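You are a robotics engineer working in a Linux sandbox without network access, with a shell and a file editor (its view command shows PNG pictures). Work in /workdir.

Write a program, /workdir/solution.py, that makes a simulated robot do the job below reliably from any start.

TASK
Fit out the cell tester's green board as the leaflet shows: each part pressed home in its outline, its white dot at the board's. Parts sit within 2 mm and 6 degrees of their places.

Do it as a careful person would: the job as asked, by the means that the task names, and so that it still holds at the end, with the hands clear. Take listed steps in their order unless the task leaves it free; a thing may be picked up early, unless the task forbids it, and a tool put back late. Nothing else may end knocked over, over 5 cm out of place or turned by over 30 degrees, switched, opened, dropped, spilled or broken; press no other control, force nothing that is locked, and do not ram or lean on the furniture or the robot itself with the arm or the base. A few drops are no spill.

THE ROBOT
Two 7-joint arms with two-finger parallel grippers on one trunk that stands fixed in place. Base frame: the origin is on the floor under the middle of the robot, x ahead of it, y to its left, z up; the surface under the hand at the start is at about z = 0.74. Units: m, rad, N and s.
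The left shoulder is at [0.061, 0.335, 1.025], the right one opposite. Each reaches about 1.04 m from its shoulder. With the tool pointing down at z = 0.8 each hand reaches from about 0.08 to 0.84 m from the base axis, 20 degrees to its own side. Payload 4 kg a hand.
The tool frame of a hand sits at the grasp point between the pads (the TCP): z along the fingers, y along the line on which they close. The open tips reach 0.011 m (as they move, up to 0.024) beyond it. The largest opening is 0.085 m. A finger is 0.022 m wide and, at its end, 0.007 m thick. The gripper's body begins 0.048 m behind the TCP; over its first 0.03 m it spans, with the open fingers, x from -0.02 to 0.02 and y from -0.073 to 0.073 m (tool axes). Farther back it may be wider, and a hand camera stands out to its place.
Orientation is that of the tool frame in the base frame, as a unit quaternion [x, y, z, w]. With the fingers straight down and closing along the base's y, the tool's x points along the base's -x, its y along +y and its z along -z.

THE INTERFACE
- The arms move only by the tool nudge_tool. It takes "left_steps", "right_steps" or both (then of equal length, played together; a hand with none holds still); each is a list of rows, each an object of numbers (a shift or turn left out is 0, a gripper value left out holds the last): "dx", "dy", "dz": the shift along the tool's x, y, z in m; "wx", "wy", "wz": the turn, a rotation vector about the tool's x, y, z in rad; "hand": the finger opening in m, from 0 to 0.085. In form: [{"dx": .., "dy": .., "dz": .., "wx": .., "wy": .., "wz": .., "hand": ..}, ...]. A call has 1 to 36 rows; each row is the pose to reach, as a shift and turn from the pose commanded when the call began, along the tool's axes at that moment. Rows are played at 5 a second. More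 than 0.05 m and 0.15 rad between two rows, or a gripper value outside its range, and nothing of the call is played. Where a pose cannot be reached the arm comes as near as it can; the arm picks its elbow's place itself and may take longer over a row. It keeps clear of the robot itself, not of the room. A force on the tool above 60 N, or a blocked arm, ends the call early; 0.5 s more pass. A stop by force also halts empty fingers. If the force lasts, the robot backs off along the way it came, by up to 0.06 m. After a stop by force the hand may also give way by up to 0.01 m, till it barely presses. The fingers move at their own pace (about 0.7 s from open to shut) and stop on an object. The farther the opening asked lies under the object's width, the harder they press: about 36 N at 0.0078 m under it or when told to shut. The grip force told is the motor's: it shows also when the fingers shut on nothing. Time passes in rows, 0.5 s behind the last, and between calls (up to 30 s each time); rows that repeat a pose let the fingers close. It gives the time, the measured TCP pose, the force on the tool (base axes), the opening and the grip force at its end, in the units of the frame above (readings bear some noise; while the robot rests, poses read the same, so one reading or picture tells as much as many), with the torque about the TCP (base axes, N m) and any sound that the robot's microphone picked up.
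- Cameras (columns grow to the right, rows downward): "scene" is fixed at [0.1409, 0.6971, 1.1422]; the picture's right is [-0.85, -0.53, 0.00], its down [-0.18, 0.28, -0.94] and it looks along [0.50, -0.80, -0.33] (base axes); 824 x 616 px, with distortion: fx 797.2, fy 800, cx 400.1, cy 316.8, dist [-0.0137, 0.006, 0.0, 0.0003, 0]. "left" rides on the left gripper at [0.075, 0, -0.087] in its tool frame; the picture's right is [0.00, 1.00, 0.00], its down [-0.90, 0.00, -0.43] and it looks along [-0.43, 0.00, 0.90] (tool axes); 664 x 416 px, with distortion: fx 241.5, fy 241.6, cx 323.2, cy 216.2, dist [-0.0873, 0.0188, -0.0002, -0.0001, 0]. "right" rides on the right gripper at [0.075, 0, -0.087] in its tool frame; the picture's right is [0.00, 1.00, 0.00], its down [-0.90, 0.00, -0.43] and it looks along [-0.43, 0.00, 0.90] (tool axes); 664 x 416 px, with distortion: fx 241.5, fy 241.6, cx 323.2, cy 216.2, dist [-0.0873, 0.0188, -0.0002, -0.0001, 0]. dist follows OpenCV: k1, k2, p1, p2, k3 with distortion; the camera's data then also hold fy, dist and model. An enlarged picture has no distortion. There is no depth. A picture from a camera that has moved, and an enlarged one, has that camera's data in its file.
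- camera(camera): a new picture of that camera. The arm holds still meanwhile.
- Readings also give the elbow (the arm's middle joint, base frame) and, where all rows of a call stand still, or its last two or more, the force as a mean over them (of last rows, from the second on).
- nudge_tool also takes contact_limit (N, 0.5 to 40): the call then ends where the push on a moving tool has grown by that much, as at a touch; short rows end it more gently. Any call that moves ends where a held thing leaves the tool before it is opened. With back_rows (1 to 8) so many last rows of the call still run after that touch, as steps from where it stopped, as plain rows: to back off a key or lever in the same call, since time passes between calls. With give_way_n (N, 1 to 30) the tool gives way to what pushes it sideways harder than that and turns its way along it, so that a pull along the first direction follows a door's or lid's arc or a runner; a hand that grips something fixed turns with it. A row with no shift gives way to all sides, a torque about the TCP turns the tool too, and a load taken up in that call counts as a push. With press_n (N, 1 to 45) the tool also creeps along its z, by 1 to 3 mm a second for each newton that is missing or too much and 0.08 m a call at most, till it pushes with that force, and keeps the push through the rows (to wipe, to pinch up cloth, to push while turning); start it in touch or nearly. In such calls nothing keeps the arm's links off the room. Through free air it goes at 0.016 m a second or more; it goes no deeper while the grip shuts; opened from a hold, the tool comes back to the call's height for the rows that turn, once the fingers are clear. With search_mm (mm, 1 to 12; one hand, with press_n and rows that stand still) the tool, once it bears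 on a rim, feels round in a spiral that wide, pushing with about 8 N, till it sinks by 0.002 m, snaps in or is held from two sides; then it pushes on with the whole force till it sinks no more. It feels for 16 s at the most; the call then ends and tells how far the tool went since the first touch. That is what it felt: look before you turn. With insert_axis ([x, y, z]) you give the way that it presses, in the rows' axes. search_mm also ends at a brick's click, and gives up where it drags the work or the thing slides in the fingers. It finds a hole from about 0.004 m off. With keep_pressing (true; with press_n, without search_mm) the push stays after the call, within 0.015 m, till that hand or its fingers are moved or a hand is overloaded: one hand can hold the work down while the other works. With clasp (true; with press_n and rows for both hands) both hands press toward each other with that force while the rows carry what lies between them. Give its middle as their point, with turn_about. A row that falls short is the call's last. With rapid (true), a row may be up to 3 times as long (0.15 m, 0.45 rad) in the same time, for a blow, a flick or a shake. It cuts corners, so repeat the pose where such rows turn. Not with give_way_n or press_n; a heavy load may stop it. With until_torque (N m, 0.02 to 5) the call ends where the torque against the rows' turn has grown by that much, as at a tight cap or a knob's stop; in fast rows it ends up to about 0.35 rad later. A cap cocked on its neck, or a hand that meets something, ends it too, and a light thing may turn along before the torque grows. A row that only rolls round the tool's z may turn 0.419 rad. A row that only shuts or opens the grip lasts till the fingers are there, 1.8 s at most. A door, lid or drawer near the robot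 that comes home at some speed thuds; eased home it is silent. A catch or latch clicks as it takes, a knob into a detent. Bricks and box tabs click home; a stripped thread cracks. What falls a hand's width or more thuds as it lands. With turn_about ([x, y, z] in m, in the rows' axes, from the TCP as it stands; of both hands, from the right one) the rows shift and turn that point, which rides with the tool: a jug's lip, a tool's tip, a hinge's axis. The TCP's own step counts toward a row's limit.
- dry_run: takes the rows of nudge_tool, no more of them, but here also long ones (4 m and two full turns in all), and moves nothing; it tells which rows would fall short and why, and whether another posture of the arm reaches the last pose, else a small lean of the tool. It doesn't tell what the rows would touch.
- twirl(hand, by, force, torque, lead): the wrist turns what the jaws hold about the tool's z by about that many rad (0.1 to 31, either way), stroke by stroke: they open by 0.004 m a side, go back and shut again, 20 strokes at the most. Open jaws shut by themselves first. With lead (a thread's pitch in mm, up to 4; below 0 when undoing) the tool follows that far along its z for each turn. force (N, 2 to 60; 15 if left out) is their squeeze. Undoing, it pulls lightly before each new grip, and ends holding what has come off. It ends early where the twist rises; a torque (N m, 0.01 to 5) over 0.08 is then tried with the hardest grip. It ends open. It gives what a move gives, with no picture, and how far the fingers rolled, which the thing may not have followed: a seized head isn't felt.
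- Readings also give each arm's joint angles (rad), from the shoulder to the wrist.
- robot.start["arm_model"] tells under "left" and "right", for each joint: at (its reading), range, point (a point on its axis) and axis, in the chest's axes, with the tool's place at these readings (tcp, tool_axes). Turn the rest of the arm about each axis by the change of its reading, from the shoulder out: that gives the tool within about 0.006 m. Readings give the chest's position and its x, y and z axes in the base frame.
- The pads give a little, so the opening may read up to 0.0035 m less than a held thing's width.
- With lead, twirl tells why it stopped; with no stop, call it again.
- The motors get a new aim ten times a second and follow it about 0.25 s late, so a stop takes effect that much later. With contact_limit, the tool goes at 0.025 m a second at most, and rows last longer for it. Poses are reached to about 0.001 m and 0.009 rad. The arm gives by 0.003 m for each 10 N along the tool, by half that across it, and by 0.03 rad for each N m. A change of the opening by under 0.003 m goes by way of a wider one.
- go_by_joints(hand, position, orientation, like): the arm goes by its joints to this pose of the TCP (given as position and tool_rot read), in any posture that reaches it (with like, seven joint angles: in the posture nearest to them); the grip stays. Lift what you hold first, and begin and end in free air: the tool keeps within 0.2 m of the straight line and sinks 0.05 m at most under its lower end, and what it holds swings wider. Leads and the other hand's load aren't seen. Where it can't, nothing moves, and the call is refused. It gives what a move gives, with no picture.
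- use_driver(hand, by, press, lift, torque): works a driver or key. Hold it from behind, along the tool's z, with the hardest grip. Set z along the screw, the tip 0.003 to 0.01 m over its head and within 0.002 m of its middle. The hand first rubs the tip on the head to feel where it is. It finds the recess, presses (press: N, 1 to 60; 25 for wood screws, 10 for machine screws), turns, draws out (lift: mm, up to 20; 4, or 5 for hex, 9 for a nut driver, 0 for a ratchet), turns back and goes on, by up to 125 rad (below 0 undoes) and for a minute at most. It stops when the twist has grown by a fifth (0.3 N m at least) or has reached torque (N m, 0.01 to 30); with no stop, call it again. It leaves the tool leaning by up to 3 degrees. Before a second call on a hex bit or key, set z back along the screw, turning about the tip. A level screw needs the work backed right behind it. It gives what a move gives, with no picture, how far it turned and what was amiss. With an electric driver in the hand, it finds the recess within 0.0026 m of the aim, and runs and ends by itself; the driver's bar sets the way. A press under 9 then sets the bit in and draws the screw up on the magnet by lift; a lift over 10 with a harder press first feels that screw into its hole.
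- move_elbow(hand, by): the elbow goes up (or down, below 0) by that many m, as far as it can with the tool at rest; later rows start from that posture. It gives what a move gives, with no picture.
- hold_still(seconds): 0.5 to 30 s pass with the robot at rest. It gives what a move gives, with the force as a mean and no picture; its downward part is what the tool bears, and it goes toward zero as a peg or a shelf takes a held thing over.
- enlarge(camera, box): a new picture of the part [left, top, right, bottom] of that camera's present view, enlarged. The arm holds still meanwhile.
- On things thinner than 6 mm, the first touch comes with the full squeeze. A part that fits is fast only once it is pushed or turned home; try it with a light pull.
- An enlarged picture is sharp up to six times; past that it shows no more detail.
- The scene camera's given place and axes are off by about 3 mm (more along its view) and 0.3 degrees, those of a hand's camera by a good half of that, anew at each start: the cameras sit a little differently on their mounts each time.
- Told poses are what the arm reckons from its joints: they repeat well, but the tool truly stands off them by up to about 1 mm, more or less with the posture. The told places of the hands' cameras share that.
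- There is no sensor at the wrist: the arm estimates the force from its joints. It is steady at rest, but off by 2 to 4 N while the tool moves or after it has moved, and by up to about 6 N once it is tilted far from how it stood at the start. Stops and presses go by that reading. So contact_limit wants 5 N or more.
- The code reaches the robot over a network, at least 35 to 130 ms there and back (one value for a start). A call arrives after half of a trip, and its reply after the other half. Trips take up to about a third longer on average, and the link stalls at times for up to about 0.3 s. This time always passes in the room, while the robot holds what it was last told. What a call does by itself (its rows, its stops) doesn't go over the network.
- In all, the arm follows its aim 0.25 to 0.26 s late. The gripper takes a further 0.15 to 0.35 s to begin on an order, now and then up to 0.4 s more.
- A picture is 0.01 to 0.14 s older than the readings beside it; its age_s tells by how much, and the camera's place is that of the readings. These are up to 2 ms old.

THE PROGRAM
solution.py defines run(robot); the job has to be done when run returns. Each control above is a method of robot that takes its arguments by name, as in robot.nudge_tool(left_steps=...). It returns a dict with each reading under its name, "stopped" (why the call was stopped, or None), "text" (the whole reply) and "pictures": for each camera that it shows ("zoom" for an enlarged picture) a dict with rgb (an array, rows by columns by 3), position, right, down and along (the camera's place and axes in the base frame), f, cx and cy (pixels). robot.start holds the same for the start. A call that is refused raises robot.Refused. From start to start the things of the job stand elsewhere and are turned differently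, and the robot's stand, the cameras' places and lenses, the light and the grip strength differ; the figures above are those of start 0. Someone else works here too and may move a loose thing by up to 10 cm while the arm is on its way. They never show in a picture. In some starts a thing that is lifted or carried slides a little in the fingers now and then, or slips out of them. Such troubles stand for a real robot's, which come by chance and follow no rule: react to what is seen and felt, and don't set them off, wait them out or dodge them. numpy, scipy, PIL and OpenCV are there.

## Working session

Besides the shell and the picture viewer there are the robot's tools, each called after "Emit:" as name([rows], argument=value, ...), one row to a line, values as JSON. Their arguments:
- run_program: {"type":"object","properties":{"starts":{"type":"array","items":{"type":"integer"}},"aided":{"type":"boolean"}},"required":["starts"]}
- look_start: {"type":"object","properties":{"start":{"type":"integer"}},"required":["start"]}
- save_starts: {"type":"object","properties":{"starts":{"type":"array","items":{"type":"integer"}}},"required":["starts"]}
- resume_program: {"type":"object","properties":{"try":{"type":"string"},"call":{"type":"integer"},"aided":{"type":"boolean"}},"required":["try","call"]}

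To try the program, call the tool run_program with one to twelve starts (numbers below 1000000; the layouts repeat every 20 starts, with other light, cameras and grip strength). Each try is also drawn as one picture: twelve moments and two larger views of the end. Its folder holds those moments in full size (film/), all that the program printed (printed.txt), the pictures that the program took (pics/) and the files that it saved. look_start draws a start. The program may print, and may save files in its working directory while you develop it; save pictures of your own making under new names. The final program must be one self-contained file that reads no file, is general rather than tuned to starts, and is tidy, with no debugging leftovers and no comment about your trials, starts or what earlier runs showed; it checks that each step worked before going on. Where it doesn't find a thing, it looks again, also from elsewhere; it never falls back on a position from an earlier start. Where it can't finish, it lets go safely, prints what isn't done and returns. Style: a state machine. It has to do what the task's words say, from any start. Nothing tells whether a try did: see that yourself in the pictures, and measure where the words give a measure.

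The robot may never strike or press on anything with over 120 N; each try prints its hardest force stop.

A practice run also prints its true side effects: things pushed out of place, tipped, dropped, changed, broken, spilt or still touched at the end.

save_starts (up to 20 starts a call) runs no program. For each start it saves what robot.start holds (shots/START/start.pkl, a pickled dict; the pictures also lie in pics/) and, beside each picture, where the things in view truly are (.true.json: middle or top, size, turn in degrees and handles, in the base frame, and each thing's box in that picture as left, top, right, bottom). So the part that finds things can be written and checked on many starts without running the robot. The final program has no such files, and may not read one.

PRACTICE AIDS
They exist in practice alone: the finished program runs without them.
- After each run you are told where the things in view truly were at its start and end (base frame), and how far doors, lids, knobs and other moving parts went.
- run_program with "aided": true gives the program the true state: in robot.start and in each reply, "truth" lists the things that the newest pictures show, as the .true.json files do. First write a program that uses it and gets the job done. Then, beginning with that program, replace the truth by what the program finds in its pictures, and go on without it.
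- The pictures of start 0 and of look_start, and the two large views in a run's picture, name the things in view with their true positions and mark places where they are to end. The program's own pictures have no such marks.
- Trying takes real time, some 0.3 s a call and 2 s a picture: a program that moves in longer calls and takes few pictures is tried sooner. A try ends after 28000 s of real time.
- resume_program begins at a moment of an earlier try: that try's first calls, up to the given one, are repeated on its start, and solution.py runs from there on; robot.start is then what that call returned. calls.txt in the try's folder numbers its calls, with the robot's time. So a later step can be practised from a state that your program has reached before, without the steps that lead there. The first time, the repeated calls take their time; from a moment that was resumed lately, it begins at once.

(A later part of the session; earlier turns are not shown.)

```bash
cd /workdir; cat src/90_job.py
```

```text
# ---------------------------------------------------------------- the job

BENCH_LEVEL = 0.74
HOVER = 0.004
FEEL, TOUCH, FEED, PRESS = 6.0, 9.0, 14.0, 24.0
MOST_STEPS = 70


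def widest_spare(grasp, pose, obstacles):
    """How much wider than the part the hand may open round it."""
    obstacles = obstacles.near(pose[:3, 3], 0.15)
    wanted = min(grasp.room(pose, obstacles)[0] - 0.3 * MM, 2 * MM)
    return next(spare for spare in (0.014, ROOMY, 0.009, 0.007, TIGHT) if grasp.room(pose, obstacles, spare)[0] > wanted)


class Job:
    """The state machine. Each state does one step, checks it, and gives the state that comes next."""

    def __init__(self, robot):
        self.link = Link(robot)
        board = rough_board([plain_view(robot.start["pictures"]["scene"])], BENCH_LEVEL + BOARD_HEIGHT)
        if board is None:
            board = frame(turn(-EZ * math.pi / 2), (*np.mean(WORKSPACE, 1), BENCH_LEVEL + BOARD_HEIGHT))
        self.world = World(board)
        self.world.leaflet = find_leaflet([], board, BENCH_LEVEL)
        self.pilot = Pilot(self.link, self.world)
        self.scout = Scout(self.link, self.world, self.pilot)
        self.slot, self.part, self.plan, self.seat = self.world.slots[0], None, NO_PLAN, None
        self.surveyed = self.checked = False
        self.snaps = 0

    @property
    def arm(self):
        return self.plan.arm

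    @property
    def snapped(self):
        """Tells whether a snap has been heard since the pressing began."""
        return self.link.snaps > self.snaps

    def run(self):
        state = self.survey
        while state:
            self.slot.steps += 1
            try:
                if self.slot.steps == MOST_STEPS:
                    raise Trouble(f"the {self.slot.kind.name} takes too many tries")
                state = state()
            except (Trouble, self.link.robot.Refused) as trouble:
                print("Trouble:", trouble)
                self.slot.troubles += 1
                state = self.recover if self.slot.steps < MOST_STEPS + 8 else None
        undone = [slot.kind.name for slot in self.world.slots if not slot.done]
        print("Not fitted: " + ", ".join(undone) if undone else "All parts are fitted.")

    # ---- states that find things

    def survey(self):
        """Finds the board, the trays and the parts."""
        views = self.scout.survey(0.03 * (self.slot.troubles % 3))
        if not views:
            self.slot.steps += 15
            raise Trouble("the green board was not found")
        board = self.scout.visit_board(self.world.board[:3, 3], 0.17, 0.06)[2]
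        self.world.raise_level(board[2, 3] - self.world.board[2, 3])
        card = KINDS["card"]
        self.world.parts = [Part(card, holder) for holder in self.world.holders(card)]
        self.scout.find_parts(views, KINDS.values())
        self.surveyed = True
        return self.choose

    def choose(self):
        """Takes up the leaflet's next place, and a part for it."""
        slot = next((slot for slot in self.world.slots if not slot.done and slot.steps < MOST_STEPS), None)
        if slot is None:
            return self.finish if self.checked else self.check
        self.slot = slot
        if slot.part:
            return self.verify
        parts = self.world.loose(slot.kind)
        if not parts:
            return self.search
        self.part = min(parts, key=lambda part: part.troubles // 2 - self.world.over_board(part.middle) - part.middle[1] - (part is self.part))
        return self.approach

    def search(self):
        """Looks for a part that is not where it was."""
        kind, known = self.slot.kind, list(self.world.parts)
        lost = self.part if self.part and self.part.kind is kind and self.part not in known else None
        point = (lost.middle if lost else self.world.board[:3, 3]) * (1, 1, 0)
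        point[2] = self.world.floor(point) + 0.012
        self.part = None
        self.scout.search(kind, point, bool(lost and lost.handled))
        if not self.world.loose(kind):
            self.slot.steps += 20
            raise Trouble(f"no {kind.name} was found")
        self.part = next((part for part in self.world.parts if part not in known), None)
        return self.choose

    def approach(self):
        """Brings a hand before the part, and sees that it lies as the plan has it."""
        part = self.part
        for _ in range(4):
            if not (part.sure or part.kind.round):
                self.scout.find_dot(part)
            self.plan, planned = Planner(self.world, self.link, part, self.slot, part.pose[2, :3] + 0.05 * EX).from_table(), part.pose
            if isinstance(self.plan.way, Shove):
                return self.shove
            if not self.arm:
                self.world.parts.remove(part)
                self.slot.steps += 5
                return self.search
            grasp = self.plan.grasp
            room = grasp.room(planned, self.world.obstacles(part))[0]
            self.slot.tried.append((self.arm, planned @ grasp.poses[0]))
            self.pilot.travel(self.arm, back(planned @ grasp.poses[0], STANDOFF), grasp.widths[0] + 0.014)
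            if not self.scout.confirm(self.arm, part):
                self.world.parts.remove(part)
                return self.search
            self.slot.tried.pop()
            shift, angle = gap(planned, part.pose)
            roomy = grasp.room(part.pose, self.world.obstacles(part))[0] > min(room, MM) - 0.6 * MM
            if (part.sure or part.kind.round) and shift < 0.008 and angle < 0.15 and roomy:
                return self.pick
        raise Trouble(f"the {part.kind.name} is seen differently each time")

    # ---- states that move a part

    def shove(self):
        """Slides a part away from what it lies against, so that the fingers find room round it."""
        arm, (start, stroke) = self.arm, self.plan.way
        self.slot.shoves += 1
        self.slot.tried.append((arm, start))
        self.pilot.travel(arm, shifted(start, STANDOFF * EZ), 0.03)
        planned = self.part.pose
        if self.scout.confirm(arm, self.part) and gap(planned, self.part.pose)[0] < 0.006:
            start = shifted(start, (self.part.pose - planned)[:3, 3] * (1, 1, 0))
            arm.go(shifted(start, 0.02 * EZ), 0.0)
            arm.settle(shifted(start, 0.02 * EZ), 0.7 * MM)
            free = arm.go(start, step=0.002, contact_limit=FEEL) and arm.settle(start, 0.7 * MM, contact_limit=FEEL)
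            if not free:
                arm.lift(1.5 * MM)
            arm.go(shifted(arm.aim, stroke), step=0.003, contact_limit=FEEL)
            arm.go(shifted(arm.aim, STANDOFF * EZ - 0.005 * unit(stroke)), step=0.01)
        self.world.parts.remove(self.part)
        return self.search

    def take(self, arm, grasp, pose, spare, feel=False):
        """Closes a hand on a part that has this pose, if need be with the tips down on the floor beside it."""
        tool, width = pose @ grasp.poses[0], grasp.widths[0]
        arm.go(back(tool, 0.03), width + spare)
        arm.settle(back(tool, 0.03), 0.7 * MM)
        free = arm.go(tool, step=0.005, contact_limit=TOUCH) and arm.settle(tool, 0.7 * MM, contact_limit=TOUCH)
        if gap(arm.pose, tool)[0] < 0.003:
            if feel and not (free and arm.lift(-0.004, 0.7 * MM, contact_limit=FEEL)):
                arm.lift(tip_reach(width) - tip_reach(width + spare))
            arm.grip(0.0)
            if -0.004 < arm.width - width < 0.002 and arm.width > 0.001:
                arm.held = arm.taken = frame(None, (inverse(arm.pose) @ tool)[:3, 3] * (1, 0, 1)) @ inverse(grasp.poses[0])
                arm.load = self.part
                self.part.sure = self.part.kind.name != "buzzer"
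                return
            arm.grip(width + spare)
        arm.go(back(tool, STANDOFF))
        self.slot.tried.append((arm, tool))
        self.part.troubles += 1
        raise Trouble(f"the {self.part.kind.name} was not gripped")

    def pick(self):
        """Takes the part from where it lies."""
        arm, part, grasp = self.arm, self.part, self.plan.grasp
        obstacles = self.world.obstacles(part)
        floored = grasp.room(shifted(part.pose, -2.5 * MM * EZ), obstacles, boxes=slice(0, 2))[0] < 0
        self.take(arm, grasp, part.pose, widest_spare(grasp, part.pose, obstacles), floored and grasp.holding[0] > 0.5)
        self.world.parts.remove(part)
        part.handled = True
        way_out = part.pose[:3, 2] if part.kind.name == "card" and part.pose[2, 2] > 0.9 else EZ
        if not (arm.go(shifted(arm.aim, 0.012 * way_out), step=0.004) and arm.lift(0.04)):
            raise Trouble(f"the {part.kind.name} did not come up")
        return self.inspect

    def measure_hold(self, arm):
        """Sees how the part sits in a hand. Gives the picture, and tells whether the part has slid."""
        arm.rest()
        kind, tool = self.part.kind, arm.pose
        prior, before = tool @ arm.taken, arm.held
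        middle = apply(prior, kind.middle)
        view = arm.look(middle, kind.radius + 0.005)
        if arm.width < 0.001:
            raise Trouble(f"the {kind.name} has left the hand")
        if kind.name == "knob":
            prior = right_way_round(kind, prior, view)
        y, sight = tool[:3, 1], unit(middle - view.eye)
        axes = axes_along(sight, y)
        firm, loose = stiffness((0.0005, 0.002, 0.0003), (0.008, 0.02, 0.02), axes), stiffness((0.0005, 0.003, 0.002), (0.15, 0.02, 0.02), axes)

        def tried(hold, slides, tilts):
            starts = [shifted(turned(prior, tilt * y, middle), slide * MM * axes[:, 1]) for slide in slides for tilt in tilts]
            return likeliest(kind, [fit(kind.shape, start, [view], (2, 1.4, 1, 0.6, 0.4), hold, about=middle) for start in starts], view)

        best, slid = tried(firm, (-1.5, 0, 1.5), (0,)), tried(loose, (-3, 0, 3), (-0.15, 0, 0.15))
        if slid.edges < GOOD_EDGES - 0.1:
            slid = tried(loose, range(-9, 10, 3), np.arange(-0.75, 0.8, 0.15))
        if slid.edges > best.edges + 0.06 and slid.evidence > best.evidence or np.linalg.norm(apply(best.pose, kind.middle) - middle) > 0.002:
            best = slid
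        if best.edges < FAIR_EDGES:
            raise Trouble(f"the {kind.name} is not seen in the hand")
        arm.held = inverse(tool) @ (kind.twin(best.pose, tool @ before, 0) if kind.round else right_way_round(kind, best.pose, view))
        shift, angle = gap(arm.held, before)
        if best is slid or angle > 0.15:
            arm.taken = arm.held
        return view, shift > 0.0025 or angle > 0.1

    def inspect(self):
        """Decides where the part goes next, from how it sits in the hand."""
        arm = self.arm
        self.measure_hold(arm)
        plan = Planner(self.world, self.link, self.part, self.slot, arm.held[1, :3]).from_hand(arm)
        if not plan.arm:
            return self.put_aside
        self.plan = plan
        return {Seating: self.align if self.part.sure else self.show, Handover: self.hand_over, Resting: self.set_down}[type(plan.way)]

    def show(self):
        """Lets the other hand's camera see the pins of a part that has no other sign of its turn."""
        self.scout.find_pins(self.arm)
        return self.inspect

    def hand_over(self):
        """Passes the part to the other hand."""
        giver, taker, kind = self.arm, self.link.other(self.arm), self.part.kind
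        grasp = self.plan.way.grasp
        self.pilot.travel(giver, self.plan.way.pose @ inverse(giver.held))
        if self.measure_hold(giver)[1]:
            return self.inspect
        self.slot.passes += 1
        pose = giver.pose @ giver.held
        self.pilot.travel(taker, back(pose @ grasp.poses[0], STANDOFF), grasp.widths[0] + ROOMY, alone=False)
        taker.go(back(pose @ grasp.poses[0], 0.03))
        best = located(kind, pose, taker.look(apply(pose, kind.middle), kind.radius + 0.008))
        self.take(taker, grasp, best.pose if best.edges > FAIR_EDGES else pose, ROOMY)
        giver.load = None
        giver.grip(self.plan.grasp.widths[0] + TIGHT)
        giver.go(back(giver.aim, STANDOFF + 0.02), step=0.02)
        self.plan = self.plan._replace(arm=taker, grasp=grasp)
        return self.inspect

    def let_go(self, arm, pose):
        """Opens a hand round a part that has this pose, and lifts it clear."""
        part, grasp = arm.load, present_grasp(arm.load.kind, arm.held)
        arm.grip(grasp.widths[0] + widest_spare(grasp, pose, self.world.obstacles()))
        arm.load, part.pose, part.clarity = None, pose, 0.0
        self.world.parts.append(part)
        arm.lift(0.025, 0.008)

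    def set_down(self):
        """Lays the part on the table, to take it anew."""
        arm, pose = self.arm, self.plan.way.pose
        self.slot.rests += 1
        self.pilot.travel(arm, shifted(pose, 0.02 * EZ) @ inverse(arm.held))
        if arm.lift(-0.014, 0.004, contact_limit=FEEL):
            arm.lift(-0.011, 0.001, contact_limit=FEEL)
        if arm.width < 0.001:
            raise Trouble(f"the {self.part.kind.name} has left the hand")
        self.let_go(arm, pose)
        return self.choose

    def put_aside(self):
        """Lays the part on the table as it hangs in the hand."""
        arm, kind = self.arm, self.part.kind
        tool = arm.aim if arm.aim[2, 2] < -0.8 else frame(tool_axes(lean_and_yaw(arm.aim[:3, :3])[1]))
        pose = tool @ arm.held
        pose = shifted(pose, self.world.free_spot() - apply(pose, kind.middle))
        self.plan = self.plan._replace(way=Resting(shifted(pose, (self.world.level - arm.body.lowest(pose @ inverse(arm.held))) * EZ)))
        return self.set_down

    # ---- states that seat a part

    def align(self):
        """Holds the part just over its socket, judging both in the same pictures."""
        arm, slot = self.arm, self.slot
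        spin = inverse(self.world.board @ slot.local) @ self.plan.way.seat
        above = frame(None, (slot.lead_in + HOVER) * EZ)
        self.seat = self.plan.way.seat
        self.pilot.travel(arm, shifted(self.seat @ above, 0.003 * EZ) @ inverse(arm.held))
        for _ in range(4):
            view, slid = self.measure_hold(arm)
            if slid:
                return self.inspect
            self.seat = self.scout.board_seen(arm, [view, arm.look(self.seat[:3, 3], 0.06)]) @ slot.local @ spin
            shift, angle = gap(arm.pose @ arm.held, self.seat @ above)
            arm.settle(shifted(self.seat @ above, slot.bias) @ inverse(arm.held), np.array([0.4, 0.4, 1.5]) * MM)
            if shift < 0.004 and angle < 0.03:
                return self.enter
        raise Trouble(f"the {slot.kind.name} does not come to rest over its socket")

    def short_of_home(self):
        return (self.arm.pose @ self.arm.held - self.seat)[2, 3]

    def bear_down(self, arm, way, force):
        """Presses down in small steps, by so far at most, till the part snaps home or the force is reached."""
        floor = arm.pose[2, 3] - way
        for _ in range(20):
            if self.snapped or arm.pose[2, 3] < floor or arm.force[2] > force or not arm.lift(-MM):
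                break
        arm.rest()

    def enter(self):
        """Feeds the pins into the socket; where they meet its rim, the hand feels round for the opening."""
        arm, slot = self.arm, self.slot
        self.snaps, rim, place = self.link.snaps, slot.lead_in - 2 * MM, arm.pose[:2, 3]
        arm.lift(3 * MM - self.short_of_home(), 0.002, contact_limit=FEEL)
        self.bear_down(arm, self.short_of_home() - rim + 1.5 * MM, FEED)
        if not self.snapped and self.short_of_home() > rim:
            arm.go(shifted(arm.pose, 0.5 * MM * EZ))
            arm.play([arm.aim] * 3, press_n=10.0, search_mm=3.0, insert_axis=arm.downward)
        astray = self.short_of_home() > rim or np.linalg.norm(arm.pose[:2, 3] - place) > 0.0045 or arm.width < 0.001
        if astray and not self.snapped:
            self.part.sure = self.part.kind.name != "buzzer"
            raise Trouble(f"the {slot.kind.name} does not enter its socket")
        return self.press

    def press(self):
        """Presses the part home and lets go."""
        arm, slot = self.arm, self.slot
        self.bear_down(arm, self.short_of_home() + 0.003, PRESS)
        aside = (arm.pose @ arm.held - self.seat)[:3, 3] * (1, 1, 0) - slot.bias
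        if not self.snapped and np.linalg.norm(aside) > 1.6 * MM:
            slot.bias = 0.5 * slot.bias - 0.9 * MM * unit(aside)
            raise Trouble(f"the {slot.kind.name} has slid off its socket")
        arm.go(shifted(arm.pose, -0.5 * MM * EZ))
        self.part.seated, slot.part, slot.pushes, slot.snapped = True, self.part, 0, self.snapped
        self.let_go(arm, self.plan.way.seat)
        return self.verify

    def verify(self):
        """Looks whether the part is home. That takes two of three signs: it looks so, it snapped, it bore a push."""
        slot, part = self.slot, self.slot.part
        arm, views, board = self.scout.visit_board(part.middle, 0.17, part.kind.radius + 0.005, 0.06)
        self.seat = board @ inverse(self.world.board) @ part.pose
        height = self.scout.in_slot(slot, views[0], board)
        self.world.raise_level(0.4 * (self.seat - part.pose)[2, 3])
        seen = height is not None
        low = seen and height < (3 if slot.snapped else 2) * MM
        if sum(map(bool, (low, slot.snapped, slot.pushes))) >= 2:
            slot.done = True
            return self.choose
        if slot.snapped or seen and slot.pushes < 2:
            self.plan = self.plan._replace(arm=arm)
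            return self.push
        self.world.parts.remove(part)
        self.part, part.seated, slot.part = part, False, None
        return self.search

    def push(self):
        """Presses on the part's top with shut fingers."""
        arm, slot = self.arm, self.slot
        slot.pushes += 1
        top = apply(self.seat, slot.kind.flat)
        tools = np.array([back(frame(tool_axes(yaw * DEG, lean), top), tip_reach(0.0)) for yaw in range(0, 360, 30) for lean in SLIGHT_LEANS])
        cost = arm_costs(arm, tools) + 20 * (1 + tools[:, 2, 2]) + 0.1 * angles_between(tools[:, :3, :3], arm.aim[:3, :3])
        cost += room_cost(2.5 * MM - hand_boxes(0.0).room(tools, self.world.obstacles(slot.part)))
        if not np.isfinite(cost).any():
            raise Trouble(f"there is no way to press on the {slot.kind.name}")
        tool = shifted(tools[cost.argmin()], 0.014 * EZ)
        self.pilot.travel(arm, tool, 0.0)
        arm.settle(tool, 0.7 * MM)
        self.snaps = self.link.snaps
        arm.lift(-0.016, 0.002, contact_limit=FEEL)
        self.bear_down(arm, arm.pose[2, 3] - tool[2, 3] + 0.018, PRESS)
        slot.snapped |= self.snapped
        arm.lift(0.03, 0.008)
        return self.verify

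    # ---- states for troubles and for the end

    def recover(self):
        """Lifts the hands clear, and sees what has become of the part."""
        lost = False
        for arm in self.link.arms:
            arm.rest()
            arm.aim = arm.pose
            if arm.load and arm.width < 0.002:
                lost, arm.load.pose, arm.load = True, arm.pose @ arm.held, None
            arm.lift(max(self.world.level + TRAVEL_HEIGHT - arm.body.lowest(arm.aim), 0), 0.01)
        holder = next((arm for arm in self.link.arms if arm.load), None)
        if holder:
            self.plan = self.plan._replace(arm=holder)
            return self.inspect if self.slot.troubles % 3 and self.slot.steps < MOST_STEPS else self.put_aside
        if not self.surveyed:
            return self.survey if self.slot.steps < MOST_STEPS else None
        return self.search if lost and self.slot.steps < MOST_STEPS else self.choose

    def check(self):
        """Looks over the whole board once more; a part that is not seen in its place gets another turn."""
        world = self.world
        arm, _, board = self.scout.visit_board(world.board[:3, 3], 0.24, 0.09)
        for slot in world.slots:
            if slot.done:
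                slot.done = self.scout.in_slot(slot, arm.look(slot.part.middle, slot.kind.radius + 0.005), board) is not None
        self.checked = True
        return self.choose

    def finish(self):
        for arm in self.link.arms:
            self.pilot.park(arm)


def run(robot):
    Job(robot).run()
```

```bash
cd /workdir; for s in 15 5 2; do python3 dev/sum.py 020_start$s card 1800 | cut -c1-1900; done; python3 dev/sum.py 020_start5 "radio" 1200
```

```text
020_start15
card3 432+57: A lS0.0:x0 s.68 P I h.71 lS0.0:x0 AL h.69 E NOSNAP PR snap snap V -0.6
card4 488+139: A lS2.7:x15 s.73 P I h.75 lS3.0:x16 !DROPPED REC SEARCH s.80 A lH18.8:x90>y0 s.74 P I h.66 lH10.2:x90>y0 H h.73 I h.65 rS3.5:y0 AL h.68 E NOSNAP PR snap snap V -0.6
card5 628+59: A rS2.8:x15 s.82 P I h.71 rS3.4:x15 AL h.71 E NOSNAP PR snap snap V 0.9
card6 686+1227: A rS2.8:x0 s.70 P I h.74 rS3.0:x1 !DROPPED REC SEARCH s.86 A plan none 0.6s SEARCH s.44 s.47 s.74 s.71 s.85 A plan none 0.8s SEARCH s.69 s.47 s.72 s.74 s.85 A plan none 0.8s SEARCH s.68 s.54 s.58 s.74 s.85 A plan none 0.9s SEARCH s.69 s.60 s.62 s.57 s.86 A plan none 0.8s SEARCH s.67 s.45 s.59 s.72 s.86 A plan none 1.1s SEARCH s.69 s.63 A lS2.9:x15 s.59 SEARCH s.69 s.50 s.58 s.60 s.86 A plan none 1.0s SEARCH s.67 s.68 s.72 s.75 s.85 A plan none 1.2s SEARCH s.71 s.64
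020_start5
card3 777+365: A rS5.0:x45 s.78 P I h.83 rS3.8:x45 !DROPPED REC SEARCH s.74 A plan none 0.5s SEARCH s.83 A plan none 0.5s SEARCH s.84 A plan none 0.5s SEARCH s.83 A rH18.3:x75>x30 s.85 P I h.84 rH10.3:x75>x30 H h.84 I h.80 lS1.4:x30 AL h.80 E NOSNAP PR V -0.1
card4 1143+69: A rS4.2:x30 s.82 P I h.84 rS3.8:x30 AL h.81 E NOSNAP PR snap snap V 0.3
card5 1211+1342: A rS3.8:x15 s.67 P I h.70 rS4.3:x15 !DROPPED REC SEARCH s.85 A plan none 0.9s SEARCH s.67 A rS4.6:x30 s.76 lH9.0:x150>x15 s.58 SEARCH s.65 s.68 s.72 s.87 A plan none 0.7s SEARCH s.66 A rS4.7:x30 s.81 lH17.5:x150>x15 s.60 SEARCH s.65 s.62 s.73 s.88 A plan none 0.6s SEARCH s.66 A lS4.7:x30 s.72 rS5.4:x15 s.81 lS12.3:push SHOVE s.44 SEARCH s.67 A lS4.7:x30 s.80 plan none 1.3s SEARCH s.67 A rS4.6:x30 s.59 rS3.6:x15 s.63 SEARCH s.63 s.61 s.72 s.88 A plan none 0.6s SEARCH s.67 A lS4.7:x30 s.77 rS3.8:x15 s.65 SEARCH s.67 A lS4.7:x30 s.62 SEARCH s.67 A rS6.6:x30 s.77 lH11.0:x150>x15 s.62 SEARCH s.67 REC
card6 2555+409: A rS2.6:x30 s.73 rS1.3:x15 s.69 P !the card was not gripped REC A rS2.1:x30 s.69 rS3.0:x30 s.71 P !the card was not gripped REC A rS4.8:x30 s.65 SEARCH s.67 A lS5.5:x45 s.47 SEARCH s.66 A rS6.1:x30 s.72 P !the card was not gripped REC A rS6.5:x30 s.70 lS4.6:x45 s.52 SEARCH s.67 A rS6.7:x30 s.73 rS5.2:x15 s.66 SEARCH
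020_start2
card3 733+77: A lS0.5:x15 s.79 P I h.75 lS0.3:x15 AL h.69 E NOSNAP PR snap snap V -0.8
card4 810+49: A lS2.7:x15 s.80 P I h.75 lS2.6:x15 AL h.73 E NOSNAP PR snap snap V -0.6
card5 858+61: A rS2.7:x0 s.81 P I h.72(0.7,3)f rS3.9:x3 AL h.75 E NOSNAP PR snap snap V -0.4
card6 920+1732: A rS2.7:x0 s.79 P I h.75 rS2.6:x1 !DROPPED REC SEARCH s.69 s.50 s.73 s.76 A rS2.8:x0 s.75 rH7.3:x150>x30 s.45 P !the card was not gripped REC A rH9.1:y150>x30 s.46 rH10.3:x150>x30 s.67 P !the card was not gripped REC A rH10.2:x150>x30 s.80 plan none 0.5s SEARCH s.72 s.56 s.75 s.76 s.72 s.72 s.72 s.73 s.70 A plan none 2.0s SEARCH s.72 s.49 s.76 A rS3.5:y0 s.52 SEARCH s.56 s.58 s.75 A rS3.7:y0 s.47 SEARCH s.71 s.50 s.60 s.75 A rS4.8:x0 s.77 rH8.3:x135>x30 s.38 SEARCH s.56 s.63 s.71 s.59 s.74 A rS3.1:x15 s.77 lS19.8:push SHOVE s.34 SEARCH s.73 s.50 s.76 A rS5.4:y30 s.53 SEARCH s.70 s.55 s.58 s.57 s.47 s.62 s.76 A rS5.1:x15 s.50 rS26.3:push SHOVE s.75 SEARCH s.57 s.52 s.59 s.56 s.73 s.73 A rS5.3:x30 s.72 lH8.6:x135>x0 s.67 SEARCH s.56 s.51 s.59 s.60 s.72 s.51 s.74 s.70 s.75 A lH18.7:x150>x0 s.80 lH11.8:x105>y0 s.17 SEARCH s.56 s.53 s.76 A rS5.5:y0 s.42 SEARCH s.57 s.56 s.73 s.57 s.50 s.72 s.73 s.72 s.61 s.94 A lS17.0:x30 s.76 P pop I h.78(0.6,7)f lS8.4:x23 AL h.78 E NOSNAP PR snap snap V -1.3
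020_start5
radio1 254+253: A rR5.8:x15 s.90 P I h.88 rR5.1:x15 SD A rS1.0:x15 s.90 P I h.90 rS0.9:x15 !DROPPED REC SEARCH s.90 A rR5.4:y0 s.84 P I h.94(7.8,1)f rS23.8:y1 AL h.95 E NOSNAP SPIRAL PR NOSNAP !the radio has slid off its socket REC I h.89 plan none 0.1s ASIDE SD A rS1.1:x0 s.87 P I h.89 rS1.0:x0 AL h.86 E snap snap PR V 0.1
```

```bash
cd /workdir; cat src/70_plan.py; cat src/30_kit.py
```

```text
# ---------------------------------------------------------------- planning grasps

STANDOFF = 0.05
TIGHT, ROOMY = 0.005, 0.011
MOST_LEAN = 62 * DEG
CAMERA_PLACE = (0.075, 0, -0.087)
MOST_COST = 25.0


class Grasps:
    """Ways to pinch a part: the tool's poses in the part's frame, the widths, and what each costs
    for merely holding the part and for pressing it home."""

    def __init__(self, poses, widths, holding, pressing):
        self.poses = np.reshape(poses, (-1, 4, 4))
        self.widths, self.holding, self.pressing = (np.atleast_1d(column) for column in (widths, holding, pressing))

    def __len__(self):
        return len(self.widths)

    def __getitem__(self, chosen):
        return Grasps(self.poses[chosen], self.widths[chosen], self.holding[chosen], self.pressing[chosen])

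    def twisted(self, angle):
        return Grasps(frame(turn(angle * EZ)) @ self.poses, self.widths, self.holding, self.pressing)

    def room(self, pose, obstacles, spare=TIGHT, boxes=slice(None)):
        """How far the hand stays from obstacles, for each grasp of a part that has this pose."""
        room = np.zeros(len(self))
        for width in set(self.widths):
            chosen = self.widths == width
            room[chosen] = hand_boxes(width, spare)[boxes].room(pose @ self.poses[chosen], obstacles)
        return room


def grip_costs(face, width, axes, place):
    """The costs of holding and of pressing with pads that touch some of a face's points."""
    x, _, z = ((face - place) @ axes).T
    tip = tip_reach(width)
    depth = np.minimum(PAD_HALF_WIDTH - abs(x), tip - z) / MM
    touched = face[(depth > 0) & (z > tip - 0.036)] / MM
    if depth.max() < 2.4 or not len(touched):
        return math.inf, math.inf
    span = np.linalg.norm(np.ptp(touched, axis=0))
    holding = (max(5.5 - depth.max(), 0) / 1.4) ** 2 + (max(11 - span, 0) / 6) ** 2
    aside = np.linalg.norm(touched.mean(0)[:2])
    slant = math.acos(np.clip(-axes[2, 2], -1, 1))
    parallax = math.acos(unit(place + axes @ CAMERA_PLACE)[2])
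    poorly_seen = 3.5 * (width < 0.008) + min((max(30 * DEG - parallax, 0) / (12 * DEG)) ** 2, 1.5)
    return holding, 1.5 * holding + poorly_seen + (aside / 4) ** 2 + (slant / 0.55) ** 2 + 10 * abs(place[:2] @ axes[:2, 0])


def grip_faces(kind):
    """For each way of pinching a kind: the closing direction, the width, and the points that the pads may touch."""
    for axis, width, half, foot, top in kind.grips:
        angles = np.arange(12) * math.pi / 6 if axis is None else (axis * math.pi / 2, axis * math.pi / 2 + math.pi)
        for angle in angles:
            closing = turn(angle * EZ) @ EX
            u, v = np.meshgrid(np.linspace(-half, half, math.ceil(half) + 2), np.linspace(foot, top, math.ceil(top - foot) + 1))
            yield closing, width * MM, (u.reshape(-1, 1) * np.cross(EZ, closing) + v.reshape(-1, 1) * EZ) * MM


@functools.lru_cache(None)
def all_grasps(kind):
    found = []
    for closing, width, face in grip_faces(kind):
        tip = tip_reach(width)
        for angle in np.arange(-150, 151, 15) * DEG:
            along = turn(angle * closing) @ -EZ
            axes = np.stack([np.cross(closing, along), closing, along], 1)
            x, _, z = (face @ axes).T
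            shifts = np.ptp(x) / 2 + PAD_HALF_WIDTH - np.array([4, 5.5, 9]) * MM
            depths = z.min() + np.array([2.5, 3.2, 4, 4.8, 5.6, 7, 8.5, 10, 12, 14, 17, 20]) * MM
            for shift, depth in itertools.product((0, *shifts, *-shifts), depths[depths < z.max() + 6.5 * MM]):
                place = axes @ ((x.min() + x.max()) / 2 + shift, 0, depth - tip)
                costs = grip_costs(face, width, axes, place)
                if costs[0] < 6 and ((kind.corners - place) @ along).min() > tip - 0.04:
                    found.append((frame(axes, place), width, *costs))
    return Grasps(*map(np.array, zip(*found)))


def present_grasp(kind, held):
    """The grasp that a hand really has on a part that sits in it like this."""
    tool = inverse(held)
    _, width, face = max(grip_faces(kind), key=lambda way: way[0] @ tool[:3, 1])
    costs = grip_costs(face, width, tool[:3, :3], tool[:3, 3])
    return Grasps(tool, width, *np.minimum(costs, (6.0, 14.0)))


def room_cost(lack):
    """What it costs to have so much less room than is wanted."""
    lack = np.maximum(lack / MM, 0)
    return np.where(lack > 3, np.inf, (lack / 1.3) ** 2 + 3 * np.maximum(lack - 1.7, 0))


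def arm_costs(arm, tools):
    """What it costs an arm to come to each of some poses along the tool's axis."""
    return arm.strain(tools) + 0.3 * arm.strain(back(tools, STANDOFF))


def hand_costs(grasps, pose, obstacles, costs):
    """Adds to each grasp's cost that of the hand's lean and of its room, on a part that has this pose."""
    lean = np.arccos(np.clip(-(pose @ grasps.poses)[:, 2, 2], -1, 1))
    costs = costs + np.where(lean > MOST_LEAN, np.inf, (lean / 0.8) ** 2)
    obstacles = obstacles.near(pose[:3, 3], 0.3)
    for boxes, wanted in ((slice(0, 4), 2.5 * MM), (slice(4, None), 6 * MM)):
        left = costs < MOST_COST
        costs[left] += room_cost(wanted - grasps[left].room(pose, obstacles, boxes=boxes))
    return np.where(costs < MOST_COST, costs, np.inf)


def reach_costs(arm, grasps, pose, obstacles, costs):
    return hand_costs(grasps, pose, obstacles, costs + arm_costs(arm, pose @ grasps.poses))


Plan = collections.namedtuple("Plan", "cost arm grasp way")
Seating = collections.namedtuple("Seating", "seat")
Handover = collections.namedtuple("Handover", "pose grasp")
Resting = collections.namedtuple("Resting", "pose")
Shove = collections.namedtuple("Shove", "start stroke")
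NO_PLAN = Plan(math.inf, None, None, None)


def cheapest(*plans):
    return min(plans, key=lambda plan: plan.cost)


class Planner:
    """Finds how a part gets into its slot: directly, from hand to hand, or by way of the table.

    The grasps of a round part are twisted so that some close along the given direction of its frame.
    """

    def __init__(self, world, link, part, slot, closing):
        self.world, self.link, self.part, self.slot = world, link, part, slot
        self.obstacles = world.obstacles(part)
        self.twist = math.atan2(closing[1], closing[0]) if part.kind.round else 0.0
        self.grasps = all_grasps(part.kind).twisted(self.twist)
        self.passing_cost = 2.0 + 3 * max(slot.passes - 1, 0)
        self.resting_cost = 4.0 + 3 * max(slot.rests - 1, 0)

    def seating(self, arm, grasps, short=0.0):
        """For each grasp, the cost of pressing the part to so far short of home, and the best pose to seat it in."""
        seats = np.array(self.world.seats(self.slot))
        costs = np.array([reach_costs(arm, grasps, shifted(seat, short * EZ), self.obstacles, grasps.pressing) for seat in seats])
        return costs.min(0), seats[costs.argmin(0)]

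    def seatings(self):
        """For each arm, what seating costs with each of the part's grasps, and the poses for it."""
        grasps, seats = self.grasps, np.array(self.world.seats(self.slot))
        lowest = np.where(grasps.pressing < 8, grasps.pressing, np.inf)
        hands = np.array([hand_costs(grasps, seat, self.obstacles, lowest) for seat in seats[:self.part.kind.symmetry or 1]])
        found = {}
        for arm in self.link.arms:
            costs = np.array([hand + arm_costs(arm, seat @ grasps.poses) for hand, seat in zip(hands, seats)])
            found[arm] = costs.min(0), seats[costs.argmin(0)]
        return found

    def meeting(self, giver, given, taken):
        """The cheapest pose in front of the board for a part to pass between two grasps, and its cost."""
        left, right = (given, taken) if giver.side > 0 else (taken, given)
        apart, together = right.poses[0, :3, 2] - left.poses[0, :3, 2], right.poses[0, :3, 2] + left.poses[0, :3, 2]
        local = axes_along(EY, -EZ) @ axes_along(apart, together + 0.01 * left.poses[0, :3, 0]).T
        angles = list(itertools.product((-20, 0, 20), (0, -25, -50, -75), (-25, 0, 25)))
        x, middle = self.world.board[0, 3], self.part.kind.middle
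        places = np.array(list(itertools.product((x - 0.15, x - 0.19), (-0.08, 0, 0.08), self.world.level + np.array([0.07, 0.11]))))
        poses = np.array([frame(rotation, place - rotation @ middle) for place in places
                          for rotation in Rotation.from_euler("xyz", angles, degrees=True).as_matrix() @ local])
        cost = 8 * np.repeat(places[:, 2] - self.world.level, len(angles))
        for arm, grasp in ((giver, given), (self.link.other(giver), taken)):
            tools = poses @ grasp.poses[0]
            cost += arm_costs(arm, tools) + (np.arccos(np.clip(-tools[:, 2, 2], -1, 1)) / 1.3) ** 2
        for k in np.argsort(cost)[:12]:
            if np.isfinite(cost[k]) and min(grasp.room(poses[k], self.obstacles)[0] for grasp in (given, taken)) >= 0.01:
                return cost[k], poses[k]
        return math.inf, None

    def passings(self, given, taken, costs, bound):
        """Adds to the costs of some grasps that of taking the part from a hand that holds it."""
        hand = hand_boxes(given.widths[0], TIGHT).at(given.poses[0])
        costs = np.where(taken.poses[:, :3, 2] @ given.poses[0, :3, 2] < 0.55, costs, np.inf)
        for boxes, wanted in ((slice(0, 2), 3 * MM), (slice(2, None), 5 * MM)):
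            left = costs < bound
            costs[left] += room_cost(wanted - taken[left].room(np.eye(4), hand, ROOMY, boxes))
        return np.where(costs < bound, costs, np.inf)

    def hidden(self, given, taken):
        """The share of the part that the giving hand hides from the taking hand's camera."""
        eye = apply(back(taken.poses[0], 0.03), CAMERA_PLACE)
        points = self.part.kind.shape.surface(eye)[0][::3]
        return hand_boxes(given.widths[0]).at(given.poses[0]).hide(points, eye).mean()

    def handover(self, giver, grasps, costs, bound):
        """The cheapest plan under a bound in which one of these grasps passes the part to the other hand."""
        seating = self.seatings[self.link.other(giver)][0]
        chosen = np.argsort(seating)[:300]
        taken, seating = self.grasps[chosen], seating[chosen] + self.passing_cost
        pairs, best = [], NO_PLAN
        for k in np.argsort(costs)[:250]:
            if costs[k] + seating[0] < bound:
                passing = self.passings(grasps[[k]], taken, seating + costs[k], bound)
                pairs += [(passing[j], k, j) for j in np.argsort(passing)[:8] if np.isfinite(passing[j])]
                bound = min(bound, passing.min() + 5)
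        for cost, k, j in sorted(pairs)[:80]:
            if cost < best.cost:
                cost += (self.hidden(grasps[[k]], taken[[j]]) / 0.55) ** 3
                extra, pose = self.meeting(giver, grasps[[k]], taken[[j]])
                best = cheapest(best, Plan(cost + extra, giver, grasps[[k]], Handover(pose, taken[[j]])))
        return best

    def stopovers(self):
        """Poses for the part on a free spot of the table, each with the cost of going on from there."""
        kind, spot, grasps = self.part.kind, self.world.free_spot(self.part), self.grasps
        poses, reach = [], {arm: [] for arm in self.link.arms}
        for up in kind.rests:
            rotation = turn(swing(turn(self.twist * EZ) @ up, EZ))
            first = frame(rotation, spot - rotation @ kind.middle)
            first = shifted(first, (self.world.level - kind.boxes.lowest(first)) * EZ)
            hand = hand_costs(grasps, first, self.obstacles[:1], np.zeros(len(grasps)))
            left = np.isfinite(hand)
            for yaw in np.arange(0, 360, 30) * DEG:
                poses.append(turned(first, yaw * EZ, spot))
                for arm in self.link.arms:
                    reach[arm].append(hand.copy())
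                    reach[arm][-1][left] += arm_costs(arm, poses[-1] @ grasps.poses[left])
        values = np.full(len(poses), np.inf)
        for _ in range(2):
            onward = {arm: np.minimum(self.seatings[arm][0], (reach[arm] + values[:, None]).min(0) + grasps.holding + self.resting_cost)
                      for arm in self.link.arms}
            values = np.min([(reach[arm] + onward[arm]).min(1) for arm in self.link.arms], 0)
        return poses, np.minimum(values, 20 + 0.01 * np.arange(len(poses)))

    def resting(self, arm, grasps, costs, bound):
        """The cheapest plan under a bound in which one of these grasps sets the part down to be taken anew."""
        chosen = np.argsort(costs)[:200]
        grasps, costs, best = grasps[chosen], costs[chosen] + self.resting_cost, NO_PLAN
        poses, values = self.stopovers
        for k in np.argsort(values):
            if costs[0] + values[k] < min(bound, best.cost):
                total = reach_costs(arm, grasps, poses[k], self.obstacles, np.zeros(len(grasps))) + costs + values[k]
                best = cheapest(best, Plan(total.min(), arm, grasps[[total.argmin()]], Resting(poses[k])))
        return best

    def detours(self, best, options):
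        """A plan, or a cheaper one by way of the other hand or the table; options are arms, grasps and costs so far."""
        for detour, least in ((self.handover, self.passing_cost), (self.resting, self.resting_cost)):
            for arm, grasps, costs in options:
                if (costs + grasps.holding).min() + least < best.cost:
                    best = cheapest(best, detour(arm, grasps, costs + grasps.holding, best.cost))
        return best

    def slides(self, things):
        """Ways along which the part can slide to where it has more room, each with its price, the cheapest first."""
        part, found, lengths = self.part, [], np.arange(0, 0.085, 0.004)
        for bearing in np.arange(0, 360, 10) * DEG:
            strokes = np.outer(lengths, turn(bearing * EZ) @ EY)
            room = part.kind.boxes.room([shifted(part.pose, stroke) for stroke in strokes], things, 0.016)
            free = (np.minimum.accumulate(room) > min(room[0], MM) - 0.5 * MM) & self.world.on_bench(part.middle + strokes)
            prices = np.where(free & (lengths > 0.015) & (room > 2 * MM), 25 * lengths - 400 * room, np.inf)
            found.append((prices.min(), bearing, strokes[prices.argmin()]))
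        return [entry for entry in sorted(found, key=lambda entry: entry[0])[:12] if np.isfinite(entry[0])]

    def touches(self, stroke):
        """Where shut finger tips may start behind the part to push it along a stroke, each with its price."""
        part, way = self.part, unit(stroke)
        across = np.cross(way, EZ)
        body = part.kind.shape.solid.at(part.pose).corners().reshape(-1, 3)
        behind = (part.middle - body) @ way
        top = body[behind > behind.max() - 5 * MM, 2].max()
        start = part.middle - (((part.middle - apply(part.pose, part.kind.corners)) @ way).max() + 0.012) * way
        for aside in np.array([0, -3, 3, -6, 6]) * MM:
            tip = start + aside * across
            footprint = tip + np.array([ahead * way + side * across for ahead in (-0.008, 0.008, 0.02) for side in (-0.012, 0.012)])
            height = max(self.world.floor(footprint).max() + 2 * MM, top - 9 * MM)
            if top - height > 2.5 * MM:
                yield 200 * abs(aside) + 300 * max(6 * MM - (top - height), 0), np.array([*tip[:2], height])

    def shove(self):
        """The cheapest plan in which shut fingers push the part away from what it lies against."""
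        part, hand, best = self.part, hand_boxes(0.0), NO_PLAN
        things = self.obstacles[1:].near(part.middle, 0.3)
        things = things[things.corners()[..., 2].max(1) > part.kind.boxes.lowest(part.pose) + 1.5 * MM]
        for price, bearing, slide in self.slides(things):
            stroke = slide + 0.005 * unit(slide)
            for (extra, tip), half_turns, lean in itertools.product(self.touches(slide), (0, 1), SLIGHT_LEANS):
                cost = 16 + price + extra + 3 * self.slot.shoves + 6 * np.linalg.norm(lean)
                if cost >= best.cost:
                    continue
                start = back(frame(tool_axes(bearing + half_turns * math.pi, lean), tip), tip_reach(0.0))
                start = shifted(start, (tip[2] - hand.lowest(start)) * EZ)
                way = np.array([shifted(start, share * stroke) for share in np.linspace(0, 1, 6)])
                cost, k = min((cost + arm_costs(arm, way).max() + self.repeats(arm, start), k) for k, arm in enumerate(self.link.arms))
                if cost < best.cost:
                    cost += room_cost(2 * MM - hand.room(way, things).min())
                    best = cheapest(best, Plan(cost, self.link.arms[k], None, Shove(start, stroke)))
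        return best

    def repeats(self, arm, tools):
        """What it costs to try again what has been tried in vain."""
        return sum(2 * (angles_between(tools[..., :3, :3], tool[:3, :3]) < 0.4) for by, tool in self.slot.tried if by is arm)

    def from_table(self):
        """The cheapest plan for a part that lies loose."""
        pose, options, best = self.part.pose, [], NO_PLAN
        tools = pose @ self.grasps.poses
        hand = hand_costs(self.grasps, pose, self.obstacles, np.zeros(len(tools)))
        for arm in self.link.arms:
            turning = angles_between(tools[:, :3, :3], arm.aim[:3, :3])
            nearby = (turning < 0.3) & (np.linalg.norm(arm.aim[:3, 3] - self.part.middle) < 0.12)
            costs = hand + arm_costs(arm, tools) + self.repeats(arm, tools) + 0.05 * turning - 0.7 * nearby
            seating, seats = self.seatings[arm]
            k = np.argmin(costs + seating)
            best = cheapest(best, Plan(costs[k] + seating[k], arm, self.grasps[[k]], Seating(seats[k])))
            left = costs < MOST_COST
            if left.any():
                options.append((arm, self.grasps[left], costs[left]))
        best = self.detours(best, options)
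        return cheapest(best, self.shove()) if best.cost > (13 if leaning(self.part.kind, pose) else 22) else best

    def from_hand(self, arm):
        """The cheapest plan for a part that an arm holds. Where its fingers lack room, it may go in half way."""
        grasp, best = present_grasp(self.part.kind, arm.held), NO_PLAN
        for short in (0, 1.5 * MM, 3 * MM):
            costs, seats = self.seating(arm, grasp, short)
            best = cheapest(best, Plan(costs[0] + 1.3 * short / MM, arm, grasp, Seating(seats[0])))
        return self.detours(best, [(arm, grasp, np.zeros(1))])


class Kind:
    """A kind of part. Its origin is the middle of the face that seats, its pins point along -z.

    grips lists, for each way of pinching it, the closing axis (0 for x, 1 for y, None for any way
    across a round body), the width, and the face that the pads touch (half length, foot, top).
    rests lists the directions that may point up while it lies on the table.
    """

    def __init__(self, name, colour, shape, grips, rows, symmetry=1, flat=None):
        self.name, self.colour, self.shape, self.grips = name, colour, shape, grips
        self.rows = rows
        self.symmetry = symmetry
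        self.round = grips[0][0] is None
        self.rests = [EZ] if len(rows) != 1 or self.round else [EY, -EY]
        if name == "relay" or self.round:
            self.rests += [EX, -EX, EY, -EY]
        self.boxes = shape.solid + shape.blades
        self.corners = self.boxes.corners().reshape(-1, 3)
        self.middle = (self.corners.min(0) + self.corners.max(0)) / 2
        self.radius = np.linalg.norm(self.corners - self.middle, axis=1).max()
        self.top = self.corners[:, 2].max()
        self.flat = np.array([0, 0, self.top]) if flat is None else np.array(flat) * MM

    def angle(self, a, b):
        """The angle between two poses, less what the part's symmetry hides."""
        between = a[:3, :3].T @ b[:3, :3]
        across = between[0, 0] + between[1, 1]
        across = {0: 1 + between[2, 2], 1: across, 2: abs(across)}[self.symmetry]
        return math.acos(np.clip((across + between[2, 2] - 1) / 2, -1, 1))

    def likeness(self, pose):
        """In how many turns about its own axis the part looks the same from above; 0 stands for all."""
        if self.name == "relay" and pose[2, 2] < 0.6:
            return 2
        return 0 if self.round else self.symmetry

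    def twin(self, pose, like, symmetry=None):
        """Of the poses that look the same as this one, the nearest to another."""
        count = self.symmetry if symmetry is None else symmetry
        between = pose[:3, :3].T @ like[:3, :3]
        angle = math.atan2(between[1, 0] - between[0, 1], between[0, 0] + between[1, 1])
        if count:
            angle = round(angle * count / (2 * math.pi)) * 2 * math.pi / count
        return pose @ frame(turn(angle * EZ))


def pin_rows(count, spacing=None):
    return [(count, 0.0)] if spacing is None else [(count, -spacing / 2), (count, spacing / 2)]


def module(name, colour, size, rows, dot, fittings, flat):
    shape, foot, top = Shape().box((0, 0, 2.45), (*size, 1.6), colour), 2.45, 4.05
    for count, y in rows:
        shape.box((0, y, 0), (count * 2.54, 2.5, foot), "black").pins(count, y)
        for x in (np.arange(count) - (count - 1) / 2) * 2.54:
            shape.dot((x, y, top), 1.8)
    shape.dot((*dot, top), 3.6)
    for x, fitting, tint, radius in fittings:
        shape.box((x, 0, top), fitting, tint, radius, foot=False)
    grips = [(0, size[0], size[1] / 2, foot, top), (1, size[1], size[0] / 2, foot, top)]
    return Kind(name, colour, shape, grips, rows, flat=flat)


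def make_kinds():
    card = Shape().box((0, 0, 2.6), (26, 1.6, 19.4), "red", 0.2).box((0, 0, 0), (20.3, 2.5, 2.6), "black").pins(8, 0)
    for side in (-1, 1):
        card.box((-5 * side, 1.4 * side, 9.5), (7, 1.2, 7), "black", 0.3).box((7 * side, 1.4 * side, 12), (5, 1.2, 6), "brown", 0.3)
    relay = Shape().box((0, 0, 0), (19, 15.55, 15.55), "orange", 0.8).pins(5, -5).pins(5, 5).dot((-6.85, 5, 15.55), 3.5)
    plug = Shape().box((0, 0, 0), (20, 13, 14), "green", 0.9).pins(6, 0).dot((-7.3, 4.1, 14), 3.5)
    for x in (-5, 0, 5):
        plug.panel((x, -6.5, 5.95), 1.67 * EX, 2.03 * EZ, -1, "black").dot((x, -0.95, 14), 3.7, "metal")
    fuse = Shape().box((0, 0, 0), (19, 4.5, 10.2), "yellow", 0.5).box((0, 0, 10), (19, 6, 3), "yellow", 0.5).pins(6, 0)
    buzzer = Shape(0.7).drum((0, 0, 0), 14, 9.3, "black").drum((0, 0, 9.3), 12.8, 0.7, "black")
    buzzer.dot((0, 0, 10), 2.45, "metal").pins(3, 0)
    knob = Shape().drum((0, 0, 0), 19.7, 15, "grey").dot((0, 0, 16), 18, "grey").dot((0, 0, 0), 6.6, "black", -1)
    knob.solid += Boxes.between(((-6, -6, 15), (6, 6, 15.9)))
    kinds = [
        module("processor", "blue", (52, 27), pin_rows(18, 22.86), (-23.1, 8.1),
               [(8, (18.4, 16, 3), "metal", 0.3), (-23, (6.2, 9, 3.2), "metal", 1.2), (-10, (5, 5, 0.8), "black", 0.2)],
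               (3, 0, 7.05)),
        module("radio", "purple", (30, 20), pin_rows(8, 15.24), (-12, 4.5),
               [(10, (3.6, 9.4, 1.9), "metal", 0.9), (1, (5.8, 5.8, 1), "black", 0.2)], (0, 0, 5.5)),
        module("display", "black", (42, 30), pin_rows(7, 25.4), (-18.1, 9.55),
               [(3, (33.7, 21.1, 2.05), "black", 0.3)], (0, 0, 6.1)),
        Kind("card", "red", card, [(0, 26, 0.8, 2.6, 22), (1, 4, 9, 9.5, 18)], pin_rows(8), 2),
        Kind("relay", "orange", relay, [(0, 19, 7, 0.8, 14.7), (1, 15.5, 8.7, 0.8, 14.7)], pin_rows(5, 10)),
        Kind("plug", "green", plug, [(0, 20, 5.6, 0.9, 13.1), (1, 13, 9.1, 0.9, 13.1)], pin_rows(6)),
        Kind("fuse", "yellow", fuse, [(0, 19, 2, 0.5, 12.5), (1, 6, 9, 10.3, 12.7)], pin_rows(6), 2),
        Kind("buzzer", "black", buzzer, [(None, 14, 0.5, 0, 9.3)], pin_rows(3), 2),
        Kind("knob", "grey", knob, [(None, 20, 0.8, 0, 15)], [], 0),
    ]
    return {kind.name: kind for kind in kinds}


KINDS = make_kinds()

# The leaflet's places in the order of its steps, in mm from the middle of the green board.
# The board's x runs along its title; its white dots lie towards -x and +y, like those of the parts.
LEAFLET = [
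    ("processor", -62, -6),
    ("radio", 0, -6), ("display", 66, -6),
    ("card", -90, 46), ("card", -52, 46), ("card", -14, 46), ("card", 24, 46),
    ("relay", 60, 44), ("relay", 94, 44),
    ("plug", -88, -54), ("plug", -48, -54),
    ("knob", 84, -54), ("buzzer", 40, -54), ("fuse", -4, -54),
]
OUTLINES = {"processor": (52, 27), "radio": (30, 20), "display": (42, 30), "card": (26, 7), "relay": (19, 15.5),
            "plug": (20, 13), "knob": (20, 20), "buzzer": (14, 14), "fuse": (19, 7)}
SOCKET_HEIGHT = 8.0
SHAFT_TOP = 16.4
BOARD_HEIGHT = 21.6 * MM
TRAY_HEIGHT = 6 * MM
TRAY_SPOTS = [(-66, 58), (8, 58), (72, 58), (-66, 0), (8, 0), (-40, -52), (48, -52)]
TRAY_KINDS = [["processor", "relay", "card", "card", "plug", "fuse", "buzzer"],
              ["display", "radio", "relay", "card", "card", "plug", "knob"]]


def add_sockets(shape, kind, x, y, colour):
    for count, offset in kind.rows:
        shape.box((x, y + offset, 0), (count * 2.54 + 3, 5.3, SOCKET_HEIGHT), colour)
        shape.panel((x, y + offset, SOCKET_HEIGHT), (count * 1.27 + 0.5) * EX, 1.7 * EY, 0)


def make_board():
    board = Shape(1.5).panel((0, 0, 0), 109.8 * EX, 74.9 * EY, 0)
    for name, x, y in LEAFLET:
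        width, depth = OUTLINES[name]
        board.panel((x, y, 0), (width / 2 + 1.82) * EX, (depth / 2 + 1.82) * EY, LINE, corner=1.5)
        if KINDS[name].symmetry == 1:
            board.dot((x - width / 2 - 2.05, y + depth / 2 + 5.05, 0), 4.45)
        add_sockets(board, KINDS[name], x, y, "black")
        if name == "knob":
            board.box((x, y, 0), (11.8, 11.8, 7), "metal").drum((x, y, 7), 5.9, SHAFT_TOP - 7.8, "metal")
    board.solid += Boxes.between(((-110, -75, -1.6), (110, 75, -0.05)), ((-118, -83, -21.6), (118, 83, -9.6)))
    return board


def make_tray(names):
    tray = Shape(2.0).box((0, 0, -6), (220, 190, 6), "grey", 0.5)
    for name, (x, y) in zip(names, TRAY_SPOTS):
        add_sockets(tray, KINDS[name], x, y, "pink")
        if name == "knob":
            tray.drum((x, y, 0), 5.5, 7, "pink")
    return tray


def make_bore():
    """The rim of the bore in the knob's underside."""
    bore = Shape()
    rim = bore.ring(3.9)
    bore.add_edge(3.9 * rim, np.cross(rim, EZ), -EZ, -EZ)
    return bore


BORE = make_bore()
BOARD = make_board()
TRAYS = [make_tray(names) for names in TRAY_KINDS]
```

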